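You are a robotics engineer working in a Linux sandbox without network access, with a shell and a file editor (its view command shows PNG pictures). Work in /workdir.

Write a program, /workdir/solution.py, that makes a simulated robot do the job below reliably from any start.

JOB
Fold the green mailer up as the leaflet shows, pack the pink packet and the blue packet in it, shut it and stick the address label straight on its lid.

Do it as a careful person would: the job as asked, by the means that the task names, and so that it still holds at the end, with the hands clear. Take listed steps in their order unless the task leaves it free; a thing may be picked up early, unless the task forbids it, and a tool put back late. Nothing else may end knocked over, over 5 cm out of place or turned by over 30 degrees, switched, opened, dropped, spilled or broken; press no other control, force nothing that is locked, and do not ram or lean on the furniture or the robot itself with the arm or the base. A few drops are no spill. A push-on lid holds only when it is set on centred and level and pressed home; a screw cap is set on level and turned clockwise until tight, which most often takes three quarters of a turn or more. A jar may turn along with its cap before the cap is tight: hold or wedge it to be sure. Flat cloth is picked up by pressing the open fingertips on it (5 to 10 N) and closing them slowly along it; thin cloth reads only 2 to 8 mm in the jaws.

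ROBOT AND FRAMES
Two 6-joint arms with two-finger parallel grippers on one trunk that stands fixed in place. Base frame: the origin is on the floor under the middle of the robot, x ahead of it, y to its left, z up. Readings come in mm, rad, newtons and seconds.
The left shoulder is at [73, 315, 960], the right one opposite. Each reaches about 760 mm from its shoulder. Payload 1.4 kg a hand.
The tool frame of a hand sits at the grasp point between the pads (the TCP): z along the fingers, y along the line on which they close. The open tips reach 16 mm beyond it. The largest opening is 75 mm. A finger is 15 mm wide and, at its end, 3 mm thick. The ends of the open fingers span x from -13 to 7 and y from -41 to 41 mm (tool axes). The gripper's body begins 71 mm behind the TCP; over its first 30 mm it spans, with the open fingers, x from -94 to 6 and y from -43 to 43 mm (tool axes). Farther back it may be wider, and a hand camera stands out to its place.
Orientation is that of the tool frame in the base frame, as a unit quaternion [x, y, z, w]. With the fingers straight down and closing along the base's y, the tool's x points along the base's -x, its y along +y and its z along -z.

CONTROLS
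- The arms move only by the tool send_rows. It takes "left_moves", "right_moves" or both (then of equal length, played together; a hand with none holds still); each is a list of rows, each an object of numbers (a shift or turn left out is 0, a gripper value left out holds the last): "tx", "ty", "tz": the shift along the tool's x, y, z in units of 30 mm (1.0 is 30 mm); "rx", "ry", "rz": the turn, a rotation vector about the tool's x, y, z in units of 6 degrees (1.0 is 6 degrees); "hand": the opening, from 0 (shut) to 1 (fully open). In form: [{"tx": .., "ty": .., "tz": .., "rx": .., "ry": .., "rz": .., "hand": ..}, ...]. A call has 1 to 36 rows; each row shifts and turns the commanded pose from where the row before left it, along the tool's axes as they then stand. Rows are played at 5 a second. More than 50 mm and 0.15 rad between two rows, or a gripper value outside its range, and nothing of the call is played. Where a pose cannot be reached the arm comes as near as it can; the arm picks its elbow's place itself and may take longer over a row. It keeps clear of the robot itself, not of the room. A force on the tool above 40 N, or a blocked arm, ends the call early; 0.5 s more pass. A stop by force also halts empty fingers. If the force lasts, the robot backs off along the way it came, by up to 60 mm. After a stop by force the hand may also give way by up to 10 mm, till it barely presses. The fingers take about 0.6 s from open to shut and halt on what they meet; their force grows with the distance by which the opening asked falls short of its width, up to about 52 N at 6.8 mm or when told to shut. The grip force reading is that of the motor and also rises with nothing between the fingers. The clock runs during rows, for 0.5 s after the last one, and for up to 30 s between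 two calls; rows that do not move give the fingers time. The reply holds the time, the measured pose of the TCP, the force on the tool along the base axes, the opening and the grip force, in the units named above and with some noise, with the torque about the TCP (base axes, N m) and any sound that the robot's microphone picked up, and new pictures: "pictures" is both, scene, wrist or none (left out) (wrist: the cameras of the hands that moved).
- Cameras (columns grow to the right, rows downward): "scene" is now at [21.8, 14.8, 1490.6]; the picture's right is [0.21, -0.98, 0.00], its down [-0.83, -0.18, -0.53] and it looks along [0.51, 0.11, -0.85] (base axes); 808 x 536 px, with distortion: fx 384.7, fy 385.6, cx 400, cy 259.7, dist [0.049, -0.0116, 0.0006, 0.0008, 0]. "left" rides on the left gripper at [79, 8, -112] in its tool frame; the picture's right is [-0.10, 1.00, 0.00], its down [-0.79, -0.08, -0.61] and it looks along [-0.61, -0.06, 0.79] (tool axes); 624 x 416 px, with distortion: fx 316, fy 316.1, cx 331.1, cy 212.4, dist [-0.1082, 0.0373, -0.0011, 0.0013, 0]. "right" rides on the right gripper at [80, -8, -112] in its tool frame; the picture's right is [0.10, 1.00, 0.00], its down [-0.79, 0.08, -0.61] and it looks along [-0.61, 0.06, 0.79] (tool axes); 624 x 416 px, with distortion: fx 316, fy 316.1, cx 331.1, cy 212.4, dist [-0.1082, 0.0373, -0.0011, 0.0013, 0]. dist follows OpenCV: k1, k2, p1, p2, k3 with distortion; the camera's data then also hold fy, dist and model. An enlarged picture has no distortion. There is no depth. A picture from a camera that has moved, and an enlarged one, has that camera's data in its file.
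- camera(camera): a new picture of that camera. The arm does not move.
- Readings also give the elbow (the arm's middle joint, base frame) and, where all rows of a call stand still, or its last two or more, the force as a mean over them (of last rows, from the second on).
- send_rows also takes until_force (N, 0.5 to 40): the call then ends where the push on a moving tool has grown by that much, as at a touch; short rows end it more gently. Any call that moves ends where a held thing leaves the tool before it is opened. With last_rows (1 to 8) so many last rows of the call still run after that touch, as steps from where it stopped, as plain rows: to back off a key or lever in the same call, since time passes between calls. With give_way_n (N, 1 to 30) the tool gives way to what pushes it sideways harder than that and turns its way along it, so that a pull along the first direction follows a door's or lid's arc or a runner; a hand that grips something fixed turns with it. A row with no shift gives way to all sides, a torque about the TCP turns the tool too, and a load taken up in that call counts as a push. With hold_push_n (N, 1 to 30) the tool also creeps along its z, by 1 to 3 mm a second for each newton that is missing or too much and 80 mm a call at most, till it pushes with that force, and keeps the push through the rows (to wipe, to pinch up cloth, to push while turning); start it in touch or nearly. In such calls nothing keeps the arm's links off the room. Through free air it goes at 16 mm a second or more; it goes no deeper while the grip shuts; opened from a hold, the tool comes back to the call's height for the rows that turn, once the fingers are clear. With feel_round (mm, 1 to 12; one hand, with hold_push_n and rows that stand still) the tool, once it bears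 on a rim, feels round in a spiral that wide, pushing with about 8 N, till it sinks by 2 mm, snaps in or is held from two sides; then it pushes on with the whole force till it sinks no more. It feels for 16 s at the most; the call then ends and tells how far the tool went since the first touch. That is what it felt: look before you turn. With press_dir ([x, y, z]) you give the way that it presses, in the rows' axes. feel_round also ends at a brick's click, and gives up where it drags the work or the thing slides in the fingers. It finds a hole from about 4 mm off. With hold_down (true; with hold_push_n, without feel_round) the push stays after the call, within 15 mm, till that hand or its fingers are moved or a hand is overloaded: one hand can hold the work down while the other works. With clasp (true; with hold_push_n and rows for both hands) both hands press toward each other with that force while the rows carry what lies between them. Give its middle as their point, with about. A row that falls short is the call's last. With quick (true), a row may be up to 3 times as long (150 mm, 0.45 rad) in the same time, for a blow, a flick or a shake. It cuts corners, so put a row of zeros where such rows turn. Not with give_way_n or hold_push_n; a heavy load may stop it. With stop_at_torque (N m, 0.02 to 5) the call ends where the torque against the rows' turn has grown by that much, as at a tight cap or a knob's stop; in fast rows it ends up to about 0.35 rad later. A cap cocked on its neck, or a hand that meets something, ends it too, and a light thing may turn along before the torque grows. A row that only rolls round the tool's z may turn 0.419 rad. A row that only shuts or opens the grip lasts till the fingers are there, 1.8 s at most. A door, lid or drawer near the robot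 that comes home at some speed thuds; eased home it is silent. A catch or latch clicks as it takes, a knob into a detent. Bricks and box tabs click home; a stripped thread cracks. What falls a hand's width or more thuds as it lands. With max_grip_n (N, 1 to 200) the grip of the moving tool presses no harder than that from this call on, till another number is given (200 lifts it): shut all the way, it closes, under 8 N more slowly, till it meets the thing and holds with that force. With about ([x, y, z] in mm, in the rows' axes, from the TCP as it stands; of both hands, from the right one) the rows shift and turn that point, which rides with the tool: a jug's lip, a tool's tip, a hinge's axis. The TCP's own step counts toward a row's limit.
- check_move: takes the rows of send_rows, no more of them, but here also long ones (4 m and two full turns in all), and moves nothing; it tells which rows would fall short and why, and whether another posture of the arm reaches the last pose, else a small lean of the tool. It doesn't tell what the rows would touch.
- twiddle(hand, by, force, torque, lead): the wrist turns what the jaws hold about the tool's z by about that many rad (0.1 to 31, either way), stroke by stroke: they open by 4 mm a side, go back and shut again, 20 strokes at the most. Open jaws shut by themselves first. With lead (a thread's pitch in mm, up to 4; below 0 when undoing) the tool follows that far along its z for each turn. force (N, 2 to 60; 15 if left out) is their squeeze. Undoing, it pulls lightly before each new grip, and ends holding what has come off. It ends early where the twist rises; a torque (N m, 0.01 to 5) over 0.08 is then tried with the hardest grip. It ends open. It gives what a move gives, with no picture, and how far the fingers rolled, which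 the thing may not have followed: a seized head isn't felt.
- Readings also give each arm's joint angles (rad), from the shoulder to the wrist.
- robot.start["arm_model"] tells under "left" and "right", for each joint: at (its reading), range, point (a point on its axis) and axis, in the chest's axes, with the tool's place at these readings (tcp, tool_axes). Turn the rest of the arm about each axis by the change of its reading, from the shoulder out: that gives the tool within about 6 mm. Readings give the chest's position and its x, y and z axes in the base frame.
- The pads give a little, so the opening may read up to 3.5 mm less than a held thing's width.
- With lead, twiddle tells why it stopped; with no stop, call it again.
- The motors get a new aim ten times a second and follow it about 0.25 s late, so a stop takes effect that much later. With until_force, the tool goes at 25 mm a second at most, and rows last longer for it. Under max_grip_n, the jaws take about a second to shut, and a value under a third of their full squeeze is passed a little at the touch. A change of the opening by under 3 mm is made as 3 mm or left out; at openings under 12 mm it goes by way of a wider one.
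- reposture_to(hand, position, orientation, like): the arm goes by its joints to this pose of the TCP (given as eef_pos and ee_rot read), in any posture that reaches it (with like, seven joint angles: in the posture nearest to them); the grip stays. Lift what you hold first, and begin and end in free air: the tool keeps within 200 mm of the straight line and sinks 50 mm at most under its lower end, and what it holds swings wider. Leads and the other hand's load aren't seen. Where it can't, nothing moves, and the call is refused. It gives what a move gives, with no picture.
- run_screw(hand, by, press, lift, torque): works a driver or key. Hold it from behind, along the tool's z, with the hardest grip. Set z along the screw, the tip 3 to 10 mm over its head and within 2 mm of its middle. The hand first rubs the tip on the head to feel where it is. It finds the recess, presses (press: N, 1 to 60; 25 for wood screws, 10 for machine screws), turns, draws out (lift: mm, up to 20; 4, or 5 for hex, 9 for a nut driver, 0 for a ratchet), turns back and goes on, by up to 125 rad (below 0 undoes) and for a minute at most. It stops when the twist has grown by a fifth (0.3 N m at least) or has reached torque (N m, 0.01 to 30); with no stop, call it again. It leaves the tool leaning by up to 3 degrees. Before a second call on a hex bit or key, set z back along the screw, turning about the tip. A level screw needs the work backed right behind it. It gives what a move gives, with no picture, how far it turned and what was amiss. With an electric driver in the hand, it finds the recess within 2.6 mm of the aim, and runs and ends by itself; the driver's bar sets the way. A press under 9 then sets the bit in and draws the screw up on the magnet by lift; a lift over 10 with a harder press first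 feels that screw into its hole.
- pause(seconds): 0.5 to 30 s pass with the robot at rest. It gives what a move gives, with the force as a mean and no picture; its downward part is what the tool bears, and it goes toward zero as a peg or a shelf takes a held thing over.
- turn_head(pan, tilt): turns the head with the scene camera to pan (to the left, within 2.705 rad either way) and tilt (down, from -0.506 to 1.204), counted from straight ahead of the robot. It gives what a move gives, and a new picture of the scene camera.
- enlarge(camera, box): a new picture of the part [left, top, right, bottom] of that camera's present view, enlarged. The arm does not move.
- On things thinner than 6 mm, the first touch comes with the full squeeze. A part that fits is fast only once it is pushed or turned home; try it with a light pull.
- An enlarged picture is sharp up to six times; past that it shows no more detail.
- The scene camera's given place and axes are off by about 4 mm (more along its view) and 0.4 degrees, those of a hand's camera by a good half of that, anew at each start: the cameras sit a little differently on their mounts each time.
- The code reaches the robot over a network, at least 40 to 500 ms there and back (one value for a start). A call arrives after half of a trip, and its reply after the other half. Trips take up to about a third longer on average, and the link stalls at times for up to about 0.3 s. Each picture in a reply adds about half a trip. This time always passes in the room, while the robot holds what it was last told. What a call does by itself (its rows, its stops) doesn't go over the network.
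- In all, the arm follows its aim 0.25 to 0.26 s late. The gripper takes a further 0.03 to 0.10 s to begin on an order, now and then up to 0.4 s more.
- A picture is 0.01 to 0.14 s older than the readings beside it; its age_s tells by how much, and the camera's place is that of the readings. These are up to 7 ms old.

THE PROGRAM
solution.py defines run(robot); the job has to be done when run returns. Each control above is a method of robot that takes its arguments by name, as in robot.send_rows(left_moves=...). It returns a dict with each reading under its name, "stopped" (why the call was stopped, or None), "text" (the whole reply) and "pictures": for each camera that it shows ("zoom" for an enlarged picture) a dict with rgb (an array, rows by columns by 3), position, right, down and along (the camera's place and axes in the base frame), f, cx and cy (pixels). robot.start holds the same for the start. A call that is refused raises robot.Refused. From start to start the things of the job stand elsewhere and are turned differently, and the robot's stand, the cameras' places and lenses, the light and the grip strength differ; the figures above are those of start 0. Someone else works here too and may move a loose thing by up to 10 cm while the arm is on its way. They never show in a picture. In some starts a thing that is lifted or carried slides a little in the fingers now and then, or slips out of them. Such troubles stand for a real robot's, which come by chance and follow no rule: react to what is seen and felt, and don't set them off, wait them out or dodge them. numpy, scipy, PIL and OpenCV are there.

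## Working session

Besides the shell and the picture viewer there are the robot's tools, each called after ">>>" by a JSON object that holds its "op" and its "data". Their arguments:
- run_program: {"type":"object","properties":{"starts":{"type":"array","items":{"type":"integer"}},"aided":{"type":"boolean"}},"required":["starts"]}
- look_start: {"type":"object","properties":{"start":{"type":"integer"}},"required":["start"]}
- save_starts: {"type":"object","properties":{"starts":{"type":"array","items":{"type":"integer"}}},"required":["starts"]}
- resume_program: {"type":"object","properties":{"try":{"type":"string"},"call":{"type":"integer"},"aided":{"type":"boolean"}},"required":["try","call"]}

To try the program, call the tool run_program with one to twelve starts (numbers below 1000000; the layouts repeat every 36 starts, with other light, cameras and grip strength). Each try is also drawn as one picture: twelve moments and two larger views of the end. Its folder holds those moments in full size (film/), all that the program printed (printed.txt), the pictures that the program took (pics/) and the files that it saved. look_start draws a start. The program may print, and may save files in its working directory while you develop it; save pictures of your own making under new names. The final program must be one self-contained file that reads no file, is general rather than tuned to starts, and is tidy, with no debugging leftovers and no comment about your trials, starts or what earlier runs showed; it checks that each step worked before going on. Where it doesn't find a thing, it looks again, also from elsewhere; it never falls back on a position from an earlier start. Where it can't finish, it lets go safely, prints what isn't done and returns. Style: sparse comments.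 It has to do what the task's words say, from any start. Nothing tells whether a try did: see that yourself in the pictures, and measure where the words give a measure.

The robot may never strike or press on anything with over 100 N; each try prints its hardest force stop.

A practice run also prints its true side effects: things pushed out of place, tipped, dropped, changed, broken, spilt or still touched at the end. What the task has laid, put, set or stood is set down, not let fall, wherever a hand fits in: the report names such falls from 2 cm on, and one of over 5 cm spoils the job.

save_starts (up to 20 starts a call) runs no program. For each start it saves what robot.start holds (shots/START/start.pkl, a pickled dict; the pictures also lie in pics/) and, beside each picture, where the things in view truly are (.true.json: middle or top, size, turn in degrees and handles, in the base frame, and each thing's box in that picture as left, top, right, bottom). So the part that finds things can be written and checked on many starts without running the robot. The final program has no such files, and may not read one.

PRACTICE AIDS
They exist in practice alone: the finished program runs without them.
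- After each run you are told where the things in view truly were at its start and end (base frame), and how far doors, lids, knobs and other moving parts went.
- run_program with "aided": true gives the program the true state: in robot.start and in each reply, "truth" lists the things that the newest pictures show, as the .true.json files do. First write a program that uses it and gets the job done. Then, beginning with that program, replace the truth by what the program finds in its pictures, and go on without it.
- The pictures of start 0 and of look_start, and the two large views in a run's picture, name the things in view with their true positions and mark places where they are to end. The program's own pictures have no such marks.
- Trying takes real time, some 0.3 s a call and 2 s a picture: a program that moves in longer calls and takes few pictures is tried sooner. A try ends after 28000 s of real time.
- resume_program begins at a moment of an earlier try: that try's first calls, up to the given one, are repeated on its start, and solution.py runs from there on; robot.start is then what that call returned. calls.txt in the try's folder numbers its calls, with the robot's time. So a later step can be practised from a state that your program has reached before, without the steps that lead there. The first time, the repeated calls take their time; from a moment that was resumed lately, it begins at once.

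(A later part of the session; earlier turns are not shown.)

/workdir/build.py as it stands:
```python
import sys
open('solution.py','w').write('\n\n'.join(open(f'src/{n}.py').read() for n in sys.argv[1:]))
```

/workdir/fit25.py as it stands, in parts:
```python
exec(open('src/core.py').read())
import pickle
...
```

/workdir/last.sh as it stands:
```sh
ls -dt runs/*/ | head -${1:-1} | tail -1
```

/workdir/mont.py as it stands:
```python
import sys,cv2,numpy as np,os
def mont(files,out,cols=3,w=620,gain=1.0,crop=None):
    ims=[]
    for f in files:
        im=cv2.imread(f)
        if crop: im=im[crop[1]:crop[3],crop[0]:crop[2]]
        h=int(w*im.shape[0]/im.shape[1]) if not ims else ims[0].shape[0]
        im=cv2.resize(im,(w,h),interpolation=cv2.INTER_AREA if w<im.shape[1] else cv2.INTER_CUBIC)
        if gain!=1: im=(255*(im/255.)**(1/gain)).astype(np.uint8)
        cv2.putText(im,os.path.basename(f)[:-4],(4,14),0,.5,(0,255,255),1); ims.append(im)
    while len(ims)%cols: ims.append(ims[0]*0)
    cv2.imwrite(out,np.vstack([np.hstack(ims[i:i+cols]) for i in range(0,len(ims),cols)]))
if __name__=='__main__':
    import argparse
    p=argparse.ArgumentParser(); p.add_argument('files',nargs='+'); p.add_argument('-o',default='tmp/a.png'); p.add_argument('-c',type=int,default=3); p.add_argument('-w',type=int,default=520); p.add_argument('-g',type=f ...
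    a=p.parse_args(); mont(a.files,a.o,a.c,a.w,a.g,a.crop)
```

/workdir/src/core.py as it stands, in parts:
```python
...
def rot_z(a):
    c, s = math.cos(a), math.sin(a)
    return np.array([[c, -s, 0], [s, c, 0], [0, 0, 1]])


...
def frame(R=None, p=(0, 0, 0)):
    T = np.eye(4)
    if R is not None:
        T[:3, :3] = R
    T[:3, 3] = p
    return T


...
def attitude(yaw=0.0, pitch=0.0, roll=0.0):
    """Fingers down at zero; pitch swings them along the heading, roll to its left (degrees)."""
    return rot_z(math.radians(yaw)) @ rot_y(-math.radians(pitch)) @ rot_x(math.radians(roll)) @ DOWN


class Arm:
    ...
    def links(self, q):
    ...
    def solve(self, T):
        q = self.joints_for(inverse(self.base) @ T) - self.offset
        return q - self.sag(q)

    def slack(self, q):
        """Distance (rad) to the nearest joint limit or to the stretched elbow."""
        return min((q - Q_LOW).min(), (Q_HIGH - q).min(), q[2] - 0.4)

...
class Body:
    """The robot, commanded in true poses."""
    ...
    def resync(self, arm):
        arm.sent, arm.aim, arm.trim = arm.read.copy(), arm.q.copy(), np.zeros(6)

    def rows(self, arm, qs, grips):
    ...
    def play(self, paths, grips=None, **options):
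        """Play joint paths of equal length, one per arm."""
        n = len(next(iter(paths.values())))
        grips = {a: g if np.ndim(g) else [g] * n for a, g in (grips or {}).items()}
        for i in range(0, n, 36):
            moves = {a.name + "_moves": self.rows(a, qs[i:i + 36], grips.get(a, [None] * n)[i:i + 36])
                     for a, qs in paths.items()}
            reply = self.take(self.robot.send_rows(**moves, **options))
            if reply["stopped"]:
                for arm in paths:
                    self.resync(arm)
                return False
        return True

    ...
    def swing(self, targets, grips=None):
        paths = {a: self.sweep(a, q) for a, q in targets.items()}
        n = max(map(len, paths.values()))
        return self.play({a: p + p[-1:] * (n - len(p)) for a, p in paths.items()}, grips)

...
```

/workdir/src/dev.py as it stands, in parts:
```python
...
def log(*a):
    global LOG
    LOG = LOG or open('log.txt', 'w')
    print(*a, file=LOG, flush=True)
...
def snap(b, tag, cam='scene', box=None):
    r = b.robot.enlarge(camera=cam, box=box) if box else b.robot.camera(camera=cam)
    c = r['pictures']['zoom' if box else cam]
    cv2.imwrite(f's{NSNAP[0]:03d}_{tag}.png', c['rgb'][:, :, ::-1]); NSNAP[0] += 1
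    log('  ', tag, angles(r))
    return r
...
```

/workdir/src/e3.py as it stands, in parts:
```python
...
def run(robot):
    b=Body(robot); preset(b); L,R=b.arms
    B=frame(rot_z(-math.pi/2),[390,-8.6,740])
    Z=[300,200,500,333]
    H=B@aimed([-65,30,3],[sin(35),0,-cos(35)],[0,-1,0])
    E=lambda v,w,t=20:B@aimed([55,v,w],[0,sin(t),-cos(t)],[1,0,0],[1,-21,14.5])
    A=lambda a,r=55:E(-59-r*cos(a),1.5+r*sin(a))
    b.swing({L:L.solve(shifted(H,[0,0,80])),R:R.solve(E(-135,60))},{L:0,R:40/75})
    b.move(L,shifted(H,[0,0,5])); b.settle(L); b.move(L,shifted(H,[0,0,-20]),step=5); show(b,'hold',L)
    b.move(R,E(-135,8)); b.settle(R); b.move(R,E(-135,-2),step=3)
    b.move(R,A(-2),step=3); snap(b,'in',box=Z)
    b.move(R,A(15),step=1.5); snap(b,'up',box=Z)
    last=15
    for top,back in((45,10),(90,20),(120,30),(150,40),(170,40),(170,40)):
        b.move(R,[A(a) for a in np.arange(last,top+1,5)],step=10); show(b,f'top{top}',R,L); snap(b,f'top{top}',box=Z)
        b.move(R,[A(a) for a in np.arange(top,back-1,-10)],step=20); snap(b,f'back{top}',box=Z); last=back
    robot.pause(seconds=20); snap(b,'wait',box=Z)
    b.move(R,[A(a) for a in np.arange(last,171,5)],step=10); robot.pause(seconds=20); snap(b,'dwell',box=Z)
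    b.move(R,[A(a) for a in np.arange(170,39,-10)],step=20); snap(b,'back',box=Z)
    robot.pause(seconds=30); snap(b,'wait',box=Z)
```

```bash
cd /workdir
cat > src/e4.py <<'E'
PARK=np.array([-.3,-.1,1.8,1.4,1.57,0])
sin=lambda d:math.sin(math.radians(d)); cos=lambda d:math.cos(math.radians(d))
import copy,re
def check(b,a,qs):
    c=copy.deepcopy(a); r=b.robot.check_move(**{a.name+'_moves':b.rows(c,qs,[None]*len(qs))}); return r
def first(r):
    m=re.search(r'row (\d+)',r['text']); return int(m.group(1))-1 if m else None
def run(robot):
    b=Body(robot); L,R=b.arms
    b.swing({L:PARK,R:PARK})
    b.swing({R:R.solve(frame(attitude(0),[380,-100,850]))})
    n=0
    for pitch,z,yaw in((0,770,0),(0,770,90),(30,770,0),(55,770,0),(30,900,0),(0,950,0)):
        o=[]
        for y in(-200,-140,-80,-20,40,100):
            qs=[R.solve(frame(attitude(0,pitch)@rot_z(-math.radians(yaw)),[x+int(230*sin(pitch)),y,z])) for x in range(320,20,-10)]
            qs=[q for q in qs if R.slack(q)>0]
            r=check(b,R,qs); k=first(r)
            if n<2: log({k:v for k,v in r.items()}); n+=1
            o.append((R.links(qs[k])[1][2].round().astype(int).tolist(),re.search(r'row \d+: (.{20,36})[;)]',r['text']).group(1)[-10:] if re.search(r'row \d+: (.{20,36})[;)]',r['text']) else '') if k is not None else None)
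        log(pitch,z,yaw,o)
    b.swing({R:PARK})
    b.swing({L:L.solve(frame(attitude(0),[350,60,800]))},{L:0,R:0})
    b.swing({R:R.solve(frame(attitude(0),[350,-200,800]))},{L:0,R:0})
    for tag,Rm in(('par',attitude(0)),('tilt15',attitude(0,0,15)),('tilt30',attitude(0,0,30)),('tilt45',attitude(0,0,45)),('yaw90',attitude(90)),('yaw90 p30',attitude(90,30))):
        qs=[R.solve(frame(Rm,[350,y,800])) for y in range(-110,70,5)]
        r=check(b,R,qs); k=first(r); log(tag,'gap',None if k is None else 60-(-110+5*k),r['text'][:150])
    b.robot.turn_head(pan=0,tilt=1.2); snap(b,'a')
    b.swing({L:L.solve(frame(attitude(-30,-20),[300,200,950]))}); snap(b,'l','left')
E
python3 build.py core dev cal25 e4
```

```text
(no output)
```

>>> {"op": "run_program", "data": {"starts": [25]}}

```text
start 25: the program ran to its end; ended at 24 s after 51 calls; force stops 0; side effects: none; picture: runs/013_start25/film.png
truly, at the start (base frame, mm): green mailer middle [390.0, -9.0, 742.0], turned -90.0 degrees; pink packet middle [367.0, 291.0, 749.0], turned -114.0 degrees; green mailer inside top [394.0, -9.0, 743.0], turned -90.0 degrees; blue packet middle [596.0, 221.0, 749.0], turned 99.0 degrees; address label middle [543.0, -362.0, 815.0], turned -86.0 degrees; green mailer right front ear middle [301.0, -120.0, 742.0], turned to -0.0 degrees (shut 90.0, open 0.0); green mailer right outer wall middle [390.0, -129.0, 742.0], turned to 0.0 degrees (shut 90.0, open 0.0); green mailer right wall top middle [390.0, -163.0, 742.0], turned to -0.0 degrees (shut 90.0, open 0.0); green mailer right inner wall middle [390.0, -198.0, 742.0], turned to -0.0 degrees (shut 90.0, open 0.0); green mailer front wall middle [300.0, -9.0, 742.0], turned to -0.0 degrees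 (shut 90.0, open 0.0); green mailer left front ear middle [301.0, 102.0, 742.0], turned to 0.0 degrees (shut 90.0, open 0.0); green mailer right back ear middle [479.0, -120.0, 742.0], turned to -0.0 degrees (shut 90.0, open 0.0); green mailer left wall top middle [390.0, 146.0, 742.0], turned to -0.0 degrees (shut 90.0, open 0.0); green mailer left outer wall middle [390.0, 111.0, 742.0], turned to 0.0 degrees (shut 90.0, open 0.0); green mailer left inner wall middle [390.0, 181.0, 742.0], turned to -0.0 degrees (shut 90.0, open 0.0); green mailer back wall middle [481.0, -8.0, 742.0], turned to -0.1 degrees (shut 90.0, open 0.0)
truly, at the end (base frame, mm): green mailer middle [390.0, -9.0, 742.0], turned -90.0 degrees; pink packet middle [367.0, 291.0, 749.0], turned -114.0 degrees; green mailer inside top [394.0, -9.0, 743.0], turned -90.0 degrees; blue packet middle [596.0, 221.0, 749.0], turned 99.0 degrees; address label middle [543.0, -362.0, 815.0], turned -86.0 degrees; green mailer right inner wall middle [390.0, -198.0, 742.0], turned to -0.0 degrees (shut 90.0, open 0.0); green mailer right wall top middle [390.0, -163.0, 742.0], turned to -0.0 degrees (shut 90.0, open 0.0); green mailer right outer wall middle [390.0, -129.0, 742.0], turned to 0.0 degrees (shut 90.0, open 0.0); green mailer right front ear middle [301.0, -120.0, 742.0], turned to -0.0 degrees (shut 90.0, open 0.0); green mailer right back ear middle [479.0, -120.0, 742.0], turned to -0.0 degrees (shut 90.0, open 0.0); green mailer front wall middle [300.0, -9.0, 742.0], turned to -0.0 degrees (shut 90.0, open 0.0); green mailer left inner wall middle [390.0, 181.0, 742.0], turned to -0.0 degrees (shut 90.0, open 0.0); green mailer left front ear middle [301.0, 102.0, 742.0], turned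 to 0.0 degrees (shut 90.0, open 0.0); green mailer left wall top middle [390.0, 146.0, 742.0], turned to -0.0 degrees (shut 90.0, open 0.0); green mailer left outer wall middle [390.0, 111.0, 742.0], turned to 0.0 degrees (shut 90.0, open 0.0); green mailer back wall middle [481.0, -8.0, 742.0], turned to -0.1 degrees (shut 90.0, open 0.0)
truly, parts that move: green mailer right front ear turns from 90 (shut) to 0 (open) degrees: -0 at the start, -0 to -0 on the way, -0 at the end; green mailer right outer wall turns from 90 (shut) to 0 (open) degrees: 0 at the start, 0 to 0 on the way, 0 at the end; green mailer right wall top turns from 90 (shut) to 0 (open) degrees: -0 at the start, -0 to -0 on the way, -0 at the end; green mailer right inner wall turns from 90 (shut) to 0 (open) degrees: -0 at the start, -0 to -0 on the way, -0 at the end; green mailer front wall turns from 90 (shut) to 0 (open) degrees: -0 at the start, -0 to -0 on the way, -0 at the end; green mailer left front ear turns from 90 (shut) to 0 (open) degrees: 0 at the start, 0 to 0 on the way, 0 at the end; green mailer right back ear turns from 90 (shut) to 0 (open) degrees: -0 at the start, -0 to -0 on the way, -0 at the end; green mailer left wall top turns from 90 (shut) to 0 (open) degrees: -0 at the start, -0 to -0 on the way, -0 at the end
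```

```bash
cd /workdir; d=$(sh last.sh); cat $d/log.txt | cut -c1-600; python3 mont.py $d/s0* -c 2 -w 600
```

```text
{'stopped': None, 'text': "right hand would fall short: row 15, 16, 17, 18, 19, 20, 21, 22, 23, 24, 25, 26, 27, 28, 29, 30 (row 15: the arm would meet the robot's body; short by 5.0 mm and 0.0 rad; no clear posture reaches the last pose from here)", 'right hand would fall short': "row 15, 16, 17, 18, 19, 20, 21, 22, 23, 24, 25, 26, 27, 28, 29, 30 (row 15: the arm would meet the robot's body; short by 5.0 mm and 0.0 rad; no clear posture reaches the last pose from here)", 'pictures': {}}
{'stopped': None, 'text': "right hand would fall short: row 17, 18, 19, 20, 21, 22, 23, 24, 25, 26, 27, 28, 29, 30 (row 17: the arm would meet the robot's body; short by 11.0 mm and 0.0 rad; no clear posture reaches the last pose from here)", 'right hand would fall short': "row 17, 18, 19, 20, 21, 22, 23, 24, 25, 26, 27, 28, 29, 30 (row 17: the arm would meet the robot's body; short by 11.0 mm and 0.0 rad; no clear posture reaches the last pose from here)", 'pictures': {}}
0 770 0 [([224, -200, 1011], "bot's body"), ([204, -140, 1011], "bot's body"), ([204, -80, 1012], "bot's body"), ([204, -20, 1012], "bot's body"), ([204, 40, 1013], "bot's body"), ([204, 100, 1014], "bot's body")]
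0 770 90 [([220, -156, 1011], "bot's body"), ([220, -96, 1012], "bot's body"), ([220, -36, 1012], "bot's body"), ([220, 24, 1013], "bot's body"), ([220, 84, 1014], "bot's body"), ([220, 143, 1015], "bot's body")]
30 770 0 [([228, -215, 1003], "bot's body"), ([235, -159, 1005], "bot's body"), ([241, -100, 1007], "bot's body"), ([245, -39, 1008], "bot's body"), ([248, 22, 1010], "bot's body"), ([251, 83, 1012], "bot's body")]
55 770 0 [([144, -234, 951], "bot's body"), ([156, -178, 957], "bot's body"), ([166, -117, 963], "bot's body"), ([171, -54, 967], "bot's body"), ([175, 9, 970], "bot's body"), ([178, 72, 973], "bot's body")]
30 900 0 [([93, -214, 1139], "bot's body"), None, None, None, None, None]
0 950 0 [([154, -200, 1191], "bot's body"), None, None, ([114, -21, 1192], "bot's body"), ([114, 38, 1193], "bot's body"), None]
par gap 150 right hand would fall short: row 5, 6, 7, 8, 9, 10, 11, 12, 13, 14, 15, 16, 17, 18, 19, 20, 21, 22, 23, 24, 25, 26, 27, 28, 29, 30, 31, 32, 33, 34, 35
tilt15 gap 105 right hand would fall short: row 14, 15, 16, 17, 18, 19, 20, 21, 22, 23, 24, 25, 26, 27, 28, 29, 30, 31, 32, 33, 34, 35, 36 (row 14: the arm would mee
tilt30 gap 65 right hand would fall short: row 22, 23, 24, 25, 26, 27, 28, 29, 30, 31, 32, 33, 34, 35, 36 (row 22: the arm would meet the other arm; short by 5.0 mm
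tilt45 gap 25 right hand would fall short: row 30, 31, 32, 33, 34, 35, 36 (row 30: the arm would meet the other arm; short by 7.0 mm and 0.0 rad; no clear posture r
yaw90 gap 165 right hand would fall short: row 2, 3, 4, 5, 6, 7, 8, 9, 10, 11, 12, 13, 14, 15, 16, 17, 18, 19, 20, 21, 22, 23, 24, 25, 26, 27, 28, 29, 30, 31, 32, 3
yaw90 p30 gap 80 right hand would fall short: row 19, 20, 21, 22, 23, 24, 25, 26, 27, 28, 29, 30, 31, 32, 33, 34, 35, 36 (row 19: the arm would meet the other arm; sho
   a 
   l 
```

View /workdir/tmp/a.png

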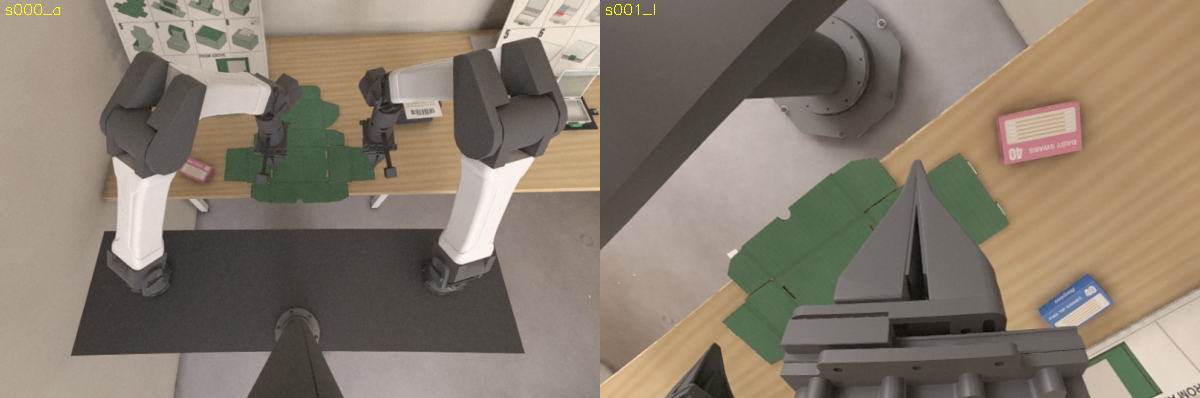

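```bash
cd /workdir
python3 - <<'E'
s=open('src/core.py').read()
s=s.replace('''            if reply["stopped"]:
''','''            if reply["stopped"] or "out of reach" in reply["text"]:
''')
open('src/core.py','w').write(s)
s=open('src/e3.py').read()
s=s.replace("t=20:","t=12:").replace("[-65,30,3]","[-70,30,3]").replace("[55,v,w]","[60,v,w]")
open('src/e3.py','w').write(s)
E
python3 build.py core dev cal25 e3
```

```text
(no output)
```

>>> {"op": "run_program", "data": {"starts": [25], "aided": true}}

```text
start 25: the program ran to its end; ended at 147 s after 45 calls; force stops 0; side effects: order box is still touched; picture: runs/014_start25/film.png
truly, at the start (base frame, mm): green mailer middle [390.0, -9.0, 742.0], turned -90.0 degrees; pink packet middle [367.0, 291.0, 749.0], turned -114.0 degrees; green mailer inside top [394.0, -9.0, 743.0], turned -90.0 degrees; blue packet middle [596.0, 221.0, 749.0], turned 99.0 degrees; address label middle [543.0, -362.0, 815.0], turned -86.0 degrees; green mailer right front ear middle [301.0, -120.0, 742.0], turned to -0.0 degrees (shut 90.0, open 0.0); green mailer right outer wall middle [390.0, -129.0, 742.0], turned to 0.0 degrees (shut 90.0, open 0.0); green mailer right wall top middle [390.0, -163.0, 742.0], turned to -0.0 degrees (shut 90.0, open 0.0); green mailer right inner wall middle [390.0, -198.0, 742.0], turned to -0.0 degrees (shut 90.0, open 0.0); green mailer front wall middle [300.0, -9.0, 742.0], turned to -0.0 degrees (shut 90.0, open 0.0); green mailer left front ear middle [301.0, 102.0, 742.0], turned to 0.0 degrees (shut 90.0, open 0.0); green mailer right back ear middle [479.0, -120.0, 742.0], turned to -0.0 degrees (shut 90.0, open 0.0); green mailer left wall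 top middle [390.0, 146.0, 742.0], turned to -0.0 degrees (shut 90.0, open 0.0); green mailer left outer wall middle [390.0, 111.0, 742.0], turned to 0.0 degrees (shut 90.0, open 0.0); green mailer left inner wall middle [390.0, 181.0, 742.0], turned to -0.0 degrees (shut 90.0, open 0.0); green mailer back wall middle [481.0, -8.0, 742.0], turned to -0.1 degrees (shut 90.0, open 0.0)
truly, at the end (base frame, mm): green mailer middle [392.0, -11.0, 741.0], turned -90.0 degrees; pink packet middle [367.0, 291.0, 749.0], turned -114.0 degrees; green mailer inside top [396.0, -11.0, 743.0], turned -90.0 degrees; blue packet middle [596.0, 221.0, 749.0], turned 99.0 degrees; address label middle [543.0, -362.0, 815.0], turned -86.0 degrees; green mailer left outer wall middle [392.0, 109.0, 742.0], turned to 0.0 degrees (shut 90.0, open 0.0); green mailer left back ear middle [481.0, 100.0, 742.0], turned to 0.0 degrees (shut 90.0, open 0.0); green mailer right front ear middle [302.0, -122.0, 742.0], turned to 0.0 degrees (shut 90.0, open 0.0); green mailer left wall top middle [392.0, 144.0, 742.0], turned to -0.0 degrees (shut 90.0, open 0.0); green mailer front wall middle [302.0, -11.0, 741.0], turned to -0.0 degrees (shut 90.0, open 0.0); green mailer back wall middle [482.0, -11.0, 741.0], turned to 0.0 degrees (shut 90.0, open 0.0); green mailer left inner wall middle [392.0, 178.0, 742.0], turned to -0.0 degrees (shut 90.0, open 0.0); green mailer left front ear middle [303.0, 100.0, 742.0], turned to 0.1 degrees (shut 90.0, open 0.0); green mailer right outer wall middle [392.0, -131.0, 742.0], turned to 0.0 degrees (shut 90.0, open 0.0); green mailer left lid wing middle [572.0, 89.0, 742.0], turned to 0.0 degrees (shut 90.0, open 0.0); green mailer right wall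 top middle [392.0, -166.0, 742.0], turned to -0.0 degrees (shut 90.0, open 0.0)
truly, parts that move: green mailer right front ear turns from 90 (shut) to 0 (open) degrees: -0 at the start, -0 to -0 on the way, 0 at the end; green mailer right outer wall turns from 90 (shut) to 0 (open) degrees: 0 at the start, 0 to 0 on the way, 0 at the end; green mailer right wall top turns from 90 (shut) to 0 (open) degrees: -0 at the start, -0 to -0 on the way, -0 at the end; green mailer right inner wall turns from 90 (shut) to 0 (open) degrees: -0 at the start, -0 to -0 on the way, -0 at the end; green mailer front wall turns from 90 (shut) to 0 (open) degrees: -0 at the start, -2.9 to -0 on the way, -0 at the end; green mailer left front ear turns from 90 (shut) to 0 (open) degrees: 0 at the start, 0 to 0.1 on the way, 0.1 at the end; green mailer right back ear turns from 90 (shut) to 0 (open) degrees: -0 at the start, -0 to -0 on the way, 0 at the end; green mailer left wall top turns from 90 (shut) to 0 (open) degrees: -0 at the start, -0 to -0 on the way, -0 at the end
```

```bash
cd /workdir; d=$(sh last.sh); echo $d; cat $d/log.txt | grep -v 'left t' | sed -E 's/ (r|l)(iwal|owal|wtop|bear|lwin)=[-0-9]+//g' | cut -c1-160; python3 mont.py $d/s00[14589]* $d/s01[013]* -w 400 -c 4
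```

```text
runs/014_start25/
!! 3.6 right hand out of reach, approached as far as the arm can: row 15 (row 15: the arm would meet the robot's body; short by 6.0 mm and 0.052 rad)
!! 10.5 right hand out of reach, approached as far as the arm can: row 3 (row 3: the arm would meet the robot's body; short by 21.0 mm and 0.052 rad)
!! 11.3 right hand out of reach, approached as far as the arm can: row 1 (row 1: the arm would meet the robot's body; short by 6.0 mm and 0.017 rad)
   in [391.0, -11.0, 742.0] -90.0 tilt 1 rfear=0 fwal=-3 bwal=1 lfear=0 lid=-0
   up [391.0, -11.0, 741.0] -90.0 tilt 0 rfear=0 fwal=-0 bwal=0 lfear=0
top45 right t 19.5 tip [269.2 -69.1 769.5] err [-2.6 -1.3 -5. ] F [-0.7  1.1 -2. ] open 40.0  
   top45 [391.0, -11.0, 741.0] -90.0 tilt 0 rfear=0 fwal=-0 bwal=0 lfear=0
   back45 [391.0, -11.0, 741.0] -90.0 tilt 0 rfear=0 fwal=-0 bwal=0 lfear=0
top90 right t 25.4 tip [309.5 -69.9 786.7] err [-1.2 -2.1 -4. ] F [-1.9 -1.5  0.9] open 40.0  
   top90 [391.0, -11.0, 741.0] -90.0 tilt 0 rfear=0 fwal=-0 bwal=0 lfear=0
   back90 [391.0, -11.0, 741.0] -90.0 tilt 0 rfear=0 fwal=-0 bwal=0 lfear=0
top120 right t 33.0 tip [335.7 -69.6 779.1] err [-2.5 -1.8 -4.1] F [-2.  -1.3  0.1] open 40.0  
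   top120 [391.0, -11.0, 741.0] -90.0 tilt 0 rfear=0 fwal=-0 bwal=0 lfear=0
   back120 [391.0, -11.0, 741.0] -90.0 tilt 0 rfear=0 fwal=-0 bwal=0 lfear=0
top150 right t 41.7 tip [355.8 -70.5 759. ] err [-2.5 -2.8 -4.2] F [-2.3 -2.3  1. ] open 40.0  
   top150 [391.0, -11.0, 741.0] -90.0 tilt 0 rfear=0 fwal=-0 bwal=0 lfear=0
   back150 [391.0, -11.0, 741.0] -90.0 tilt 0 rfear=0 fwal=-0 bwal=0 lfear=0
top170 right t 51.3 tip [361.7 -70.2 746. ] err [-3.2 -2.5  0.8] F [-2.9 -2.   3.6] open 40.0  
   top170 [391.0, -11.0, 741.0] -90.0 tilt 0 rfear=0 fwal=0 bwal=-0 lfear=0
   back170 [391.0, -11.0, 741.0] -90.0 tilt 0 rfear=0 fwal=0 bwal=0 lfear=0
top170 right t 61.2 tip [364.1 -69.2 746.3] err [-0.9 -1.5  1.1] F [-0.8 -2.1  2.7] open 40.0  
   top170 [392.0, -11.0, 741.0] -90.0 tilt 0 rfear=0 fwal=0 bwal=-0 lfear=0
   back170 [392.0, -11.0, 741.0] -90.0 tilt 0 rfear=0 fwal=0 bwal=0 lfear=0
   wait [392.0, -11.0, 741.0] -90.0 tilt 0 rfear=0 fwal=0 bwal=0 lfear=0
   dwell [392.0, -11.0, 741.0] -90.0 tilt 0 rfear=0 fwal=-0 bwal=-0 lfear=0
   back [392.0, -11.0, 741.0] -90.0 tilt 0 rfear=0 fwal=-0 bwal=0 lfear=0
   wait [392.0, -11.0, 741.0] -90.0 tilt 0 rfear=0 fwal=-0 bwal=0 lfear=0
```

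View /workdir/tmp/a.png

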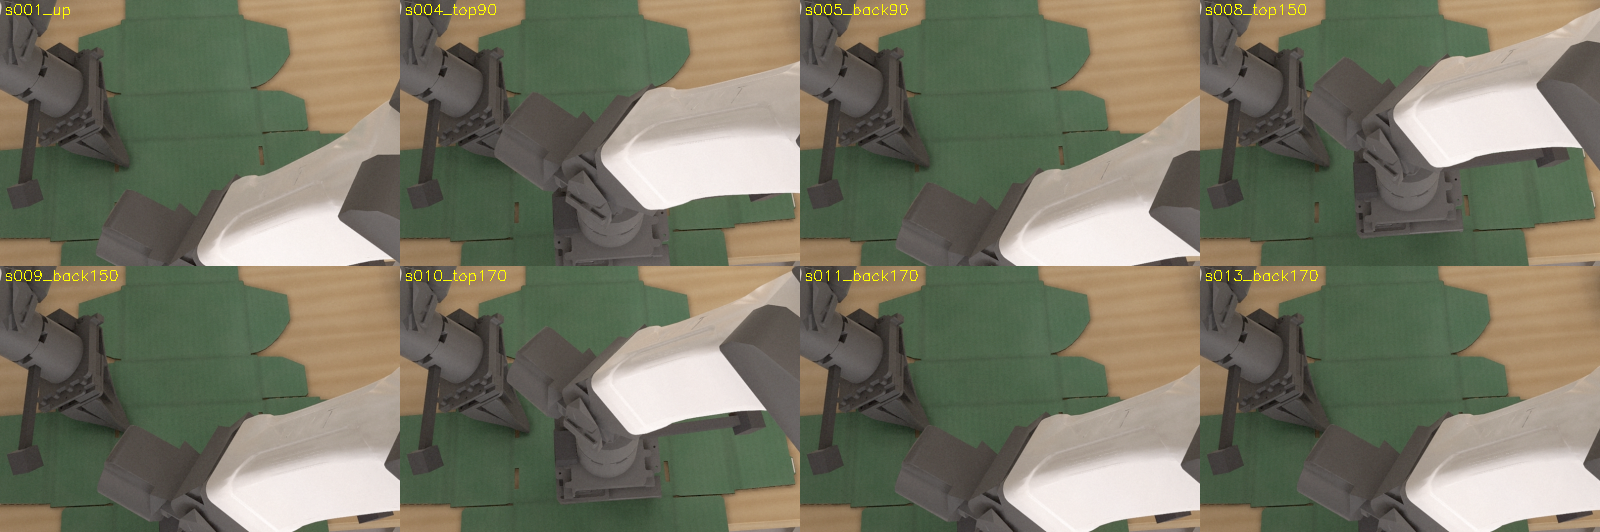

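```bash
cd /workdir && ls && ls src && cat build.py && cat src/core.py
```

```text
build.py
calib0.py
calib1.py
calib2.py
calib3.py
calib4.py
calib5.py
fit25.py
gen_cal.py
kin.py
last.sh
mont.py
pics
rect.py
runs
shots
solution.py
src
start0
summ.py
tmp
cal25.py
core.py
dev.py
e1.py
e2.py
e3.py
e4.py
t0.py
import sys
open('solution.py','w').write('\n\n'.join(open(f'src/{n}.py').read() for n in sys.argv[1:]))
import math

import cv2
import numpy as np
from scipy.optimize import least_squares
from scipy.spatial.transform import Rotation

TABLE = 740.0
DOWN = np.diag([-1.0, 1.0, -1.0])
Q_LOW = np.array([-2.58, -1.535, 0.035, -1.535, 0.035, -2.059])
Q_HIGH = np.array([3.01, 2.059, 3.054, 1.535, 3.106, 2.059])
LAG = np.radians([0.17, 0.5, 0.36, 0.23, 0.34, 0.3])


class Failed(Exception):
    pass


def unit(v):
    v = np.asarray(v, float)
    return v / np.linalg.norm(v, axis=-1, keepdims=True)


def rot_x(a):
    c, s = math.cos(a), math.sin(a)
    return np.array([[1, 0, 0], [0, c, -s], [0, s, c]])


def rot_y(a):
    c, s = math.cos(a), math.sin(a)
    return np.array([[c, 0, s], [0, 1, 0], [-s, 0, c]])


def rot_z(a):
    c, s = math.cos(a), math.sin(a)
    return np.array([[c, -s, 0], [s, c, 0], [0, 0, 1]])


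def rot_exp(v):
    return cv2.Rodrigues(np.asarray(v, float))[0]


def rot_log(R):
    return Rotation.from_matrix(R).as_rotvec()


def frame(R=None, p=(0, 0, 0)):
    T = np.eye(4)
    if R is not None:
        T[:3, :3] = R
    T[:3, 3] = p
    return T


def inverse(T):
    return frame(T[:3, :3].T, -T[:3, :3].T @ T[:3, 3])


def apply(T, p):
    return np.asarray(p, float) @ T[:3, :3].T + T[:3, 3]


def nudge(x, about=(0, 0, 0)):
    R = rot_exp(x[3:6])
    return frame(R, x[:3] + np.asarray(about) - R @ about)


def shifted(T, d):
    return frame(T[:3, :3], T[:3, 3] + d)


def blend(A, B, s):
    R = A[:3, :3] @ rot_exp(s * rot_log(A[:3, :3].T @ B[:3, :3]))
    return frame(R, A[:3, 3] + s * (B[:3, 3] - A[:3, 3]))


def gap(A, B):
    c = (np.trace(A[:3, :3].T @ B[:3, :3]) - 1) / 2
    return np.linalg.norm(B[:3, 3] - A[:3, 3]), math.acos(min(1.0, max(-1.0, c)))


def wrap(a):
    return (a + math.pi) % (2 * math.pi) - math.pi


def attitude(yaw=0.0, pitch=0.0, roll=0.0):
    """Fingers down at zero; pitch swings them along the heading, roll to its left (degrees)."""
    return rot_z(math.radians(yaw)) @ rot_y(-math.radians(pitch)) @ rot_x(math.radians(roll)) @ DOWN


class Arm:
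    """Kinematics of one arm, with the errors between its readings and its true pose."""

    def __init__(self, name):
        self.name = name
        self.side = 1 if name == "left" else -1
        self.shoulder = np.array([60.0, 300.0 * self.side, 960.0])
        self.offset = np.zeros(6)
        self.base = np.eye(4)
        self.mount = np.eye(4)
        self.trim = np.zeros(6)
        self.way = np.zeros(6)
        self.grip = 1.0
        self.q = self.aim = self.sent = None

    def links(self, q):
        s = self.side
        yaw = rot_z(-s * q[0])
        shoulder = self.shoulder + yaw @ [20, 0, 0]
        elbow = shoulder + yaw @ rot_y(q[1]) @ [0, 0, 264]
        wrist = elbow + yaw @ rot_y(q[1] + q[2]) @ [-60, 0, 245]
        R = yaw @ rot_y(q[1] + q[2] + q[3] - math.pi)
        knuckle = wrist - 74 * R[:, 2]
        R = R @ rot_x(s * (q[4] - math.pi / 2)) @ rot_z(s * q[5]) @ DOWN
        return frame(R, knuckle + R @ [44, 0, 166.3]), np.array([shoulder, elbow, wrist, knuckle])

    def joints_for(self, T):
        s = self.side
        d = apply(T, [-44, 0, -166.3]) - self.shoulder
        heading = math.atan2(d[1], d[0])
        M = rot_z(-heading) @ T[:3, :3] @ DOWN
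        tilt = math.atan2(M[0, 2], M[2, 2])
        r = math.hypot(d[0], d[1]) - 20 + 74 * math.sin(tilt)
        z = d[2] + 74 * math.cos(tilt)
        reach, fore = math.hypot(r, z), math.hypot(245, 60)
        bend = math.acos(max(-1.0, min(1.0, (reach ** 2 - 264 ** 2 - fore ** 2) / (2 * 264 * fore))))
        q2 = math.atan2(r, z) - math.atan2(fore * math.sin(bend), 264 + fore * math.cos(bend))
        q3 = bend + math.atan2(60, 245)
        return np.array([-s * heading, q2, q3, tilt + math.pi - q2 - q3,
                         math.pi / 2 - s * math.asin(M[1, 2]), s * math.atan2(M[1, 0], M[1, 1])])

    def sag(self, q):
        T, (shoulder, elbow, wrist, knuckle) = self.links(q)
        out = np.array([math.cos(q[0]), -self.side * math.sin(q[0]), 0])
        mass = apply(T, [-35, 0, -105])
        lever = mass - knuckle
        weight = np.array([-lever[1], lever[0], 0]) * 0.00687
        turn = unit(np.cross([-out[1], out[0], 0], wrist - knuckle)) * self.side
        g = np.array([0, (5.5 * elbow + 16.5 * wrist + 3.4 * knuckle + 6.9 * mass - 32.3 * shoulder) @ out / 1000 + 1.4,
                      0, (5.6 * knuckle + 6.87 * mass - 12.47 * wrist) @ out / 1000,
                      weight @ turn, -self.side * weight @ T[:3, 2]])
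        return np.radians(g * [0, 0.04, 0, 0.33, 0.35, 0.1] + np.tanh(g / 0.03) * [0, 0, 0, 0.09, 0.05, 0.15])

    def true_pose(self, q, way=0.0):
        return self.base @ self.links(q + self.offset + self.sag(q) - [0.0023 * way, 0, 0, 0, 0, 0])[0]

    def solve(self, T):
        q = self.joints_for(inverse(self.base) @ T) - self.offset
        return q - self.sag(q)

    def slack(self, q):
        """Distance (rad) to the nearest joint limit or to the stretched elbow."""
        return min((q - Q_LOW).min(), (Q_HIGH - q).min(), q[2] - 0.4)

    @property
    def pose(self):
        return self.true_pose(self.q, self.way[0])

    @property
    def goal(self):
        return self.true_pose(self.aim)


class Body:
    """The robot, commanded in true poses."""

    def __init__(self, robot):
        self.robot = robot
        self.left, self.right = self.arms = Arm("left"), Arm("right")
        self.take(robot.start)
        for arm in self.arms:
            self.resync(arm)

    def take(self, reply):
        self.reply = reply
        for arm in self.arms:
            n = arm.name
            if n + "_eef_pos" not in reply:
                continue
            arm.read = frame(Rotation.from_quat(reply[n + "_ee_rot"]).as_matrix(), reply[n + "_eef_pos"])
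            arm.q = np.array(reply[n + "_joint angles"])[[0, 1, 3, 4, 5, 6]]
            arm.force = np.array(reply.get(n + "_mean force", reply[n + "_wrist_force"]))
            arm.opening = reply[n + "_opening"]
        return reply

    def resync(self, arm):
        arm.sent, arm.aim, arm.trim = arm.read.copy(), arm.q.copy(), np.zeros(6)

    def rows(self, arm, qs, grips):
        out = []
        for q, grip in zip(qs, grips):
            arm.way = np.clip(arm.way + (q - arm.aim) / 0.004, -1, 1)
            arm.aim = q
            T = arm.links(q + arm.trim + LAG * arm.way)[0]
            step = inverse(arm.sent) @ T
            arm.sent = T
            values = np.r_[step[:3, 3] / 30, np.degrees(rot_log(step[:3, :3])) / 6]
            row = dict(zip(("tx", "ty", "tz", "rx", "ry", "rz"), values.tolist()))
            if grip is not None:
                row["hand"] = arm.grip = float(grip)
            out.append(row)
        return out

    def play(self, paths, grips=None, **options):
        """Play joint paths of equal length, one per arm."""
        n = len(next(iter(paths.values())))
        grips = {a: g if np.ndim(g) else [g] * n for a, g in (grips or {}).items()}
        for i in range(0, n, 36):
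            moves = {a.name + "_moves": self.rows(a, qs[i:i + 36], grips.get(a, [None] * n)[i:i + 36])
                     for a, qs in paths.items()}
            reply = self.take(self.robot.send_rows(**moves, **options))
            if reply["stopped"] or "out of reach" in reply["text"]:
                for arm in paths:
                    self.resync(arm)
                return False
        return True

    def line(self, arm, poses, step, turn):
        """Joint path through the poses in straight pieces."""
        out, last = [], arm.goal
        for T in poses:
            d, a = gap(last, T)
            n = max(1, math.ceil(max(d / step, a / turn)))
            out += [arm.solve(blend(last, T, (i + 1) / n)) for i in range(n)]
            last = T
        if min(arm.slack(q) for q in out) < -0.02:
            raise Failed(f"the {arm.name} arm does not reach")
        return out

    def move(self, arm, poses, step=30.0, turn=0.12, grip=None, **options):
        poses = [poses] if isinstance(poses, np.ndarray) else poses
        return self.play({arm: self.line(arm, poses, step, turn)}, {arm: grip}, **options)

    def sweep(self, arm, q, start=None):
        """Joint path that is straight in joint space."""
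        start = arm.aim if start is None else start
        n = max(1, math.ceil(np.abs(q - start).max() / 0.1))
        while True:
            qs = [start + (q - start) * i / n for i in range(n + 1)]
            poses = [arm.links(k)[0] for k in qs]
            if all(d < 38 and a < 0.115 for d, a in map(gap, poses, poses[1:])):
                return qs[1:]
            n += 1 + n // 6

    def swing(self, targets, grips=None):
        paths = {a: self.sweep(a, q) for a, q in targets.items()}
        n = max(map(len, paths.values()))
        return self.play({a: p + p[-1:] * (n - len(p)) for a, p in paths.items()}, grips)

    def hold(self, arm, rows=1, grip=None, **options):
        return self.play({arm: [arm.aim] * rows}, {arm: grip}, **options)

    def settle(self, *arms, tolerance=0.7):
        """Trim the command until the free hands stand where they were sent."""
        for _ in range(3):
            late = [a for a in arms if gap(a.true_pose(a.q), a.goal)[0] > tolerance]
            if not late:
                break
            for arm in late:
                arm.trim = np.clip(arm.trim + 0.9 * (arm.aim - arm.q), -0.025, 0.025)
            self.play({a: [a.aim] for a in late})


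TIP = np.array([1.0, 0.0, 14.5])


def aimed(point, z, x, at=TIP):
    """Pose with the fingers along z, the camera side toward x and the tool point `at` on point."""
    z = unit(z)
    x = unit(np.asarray(x, float) - np.dot(x, z) * z)
    R = np.column_stack([x, np.cross(z, x), z])
    return frame(R, np.asarray(point, float) - R @ at)
```

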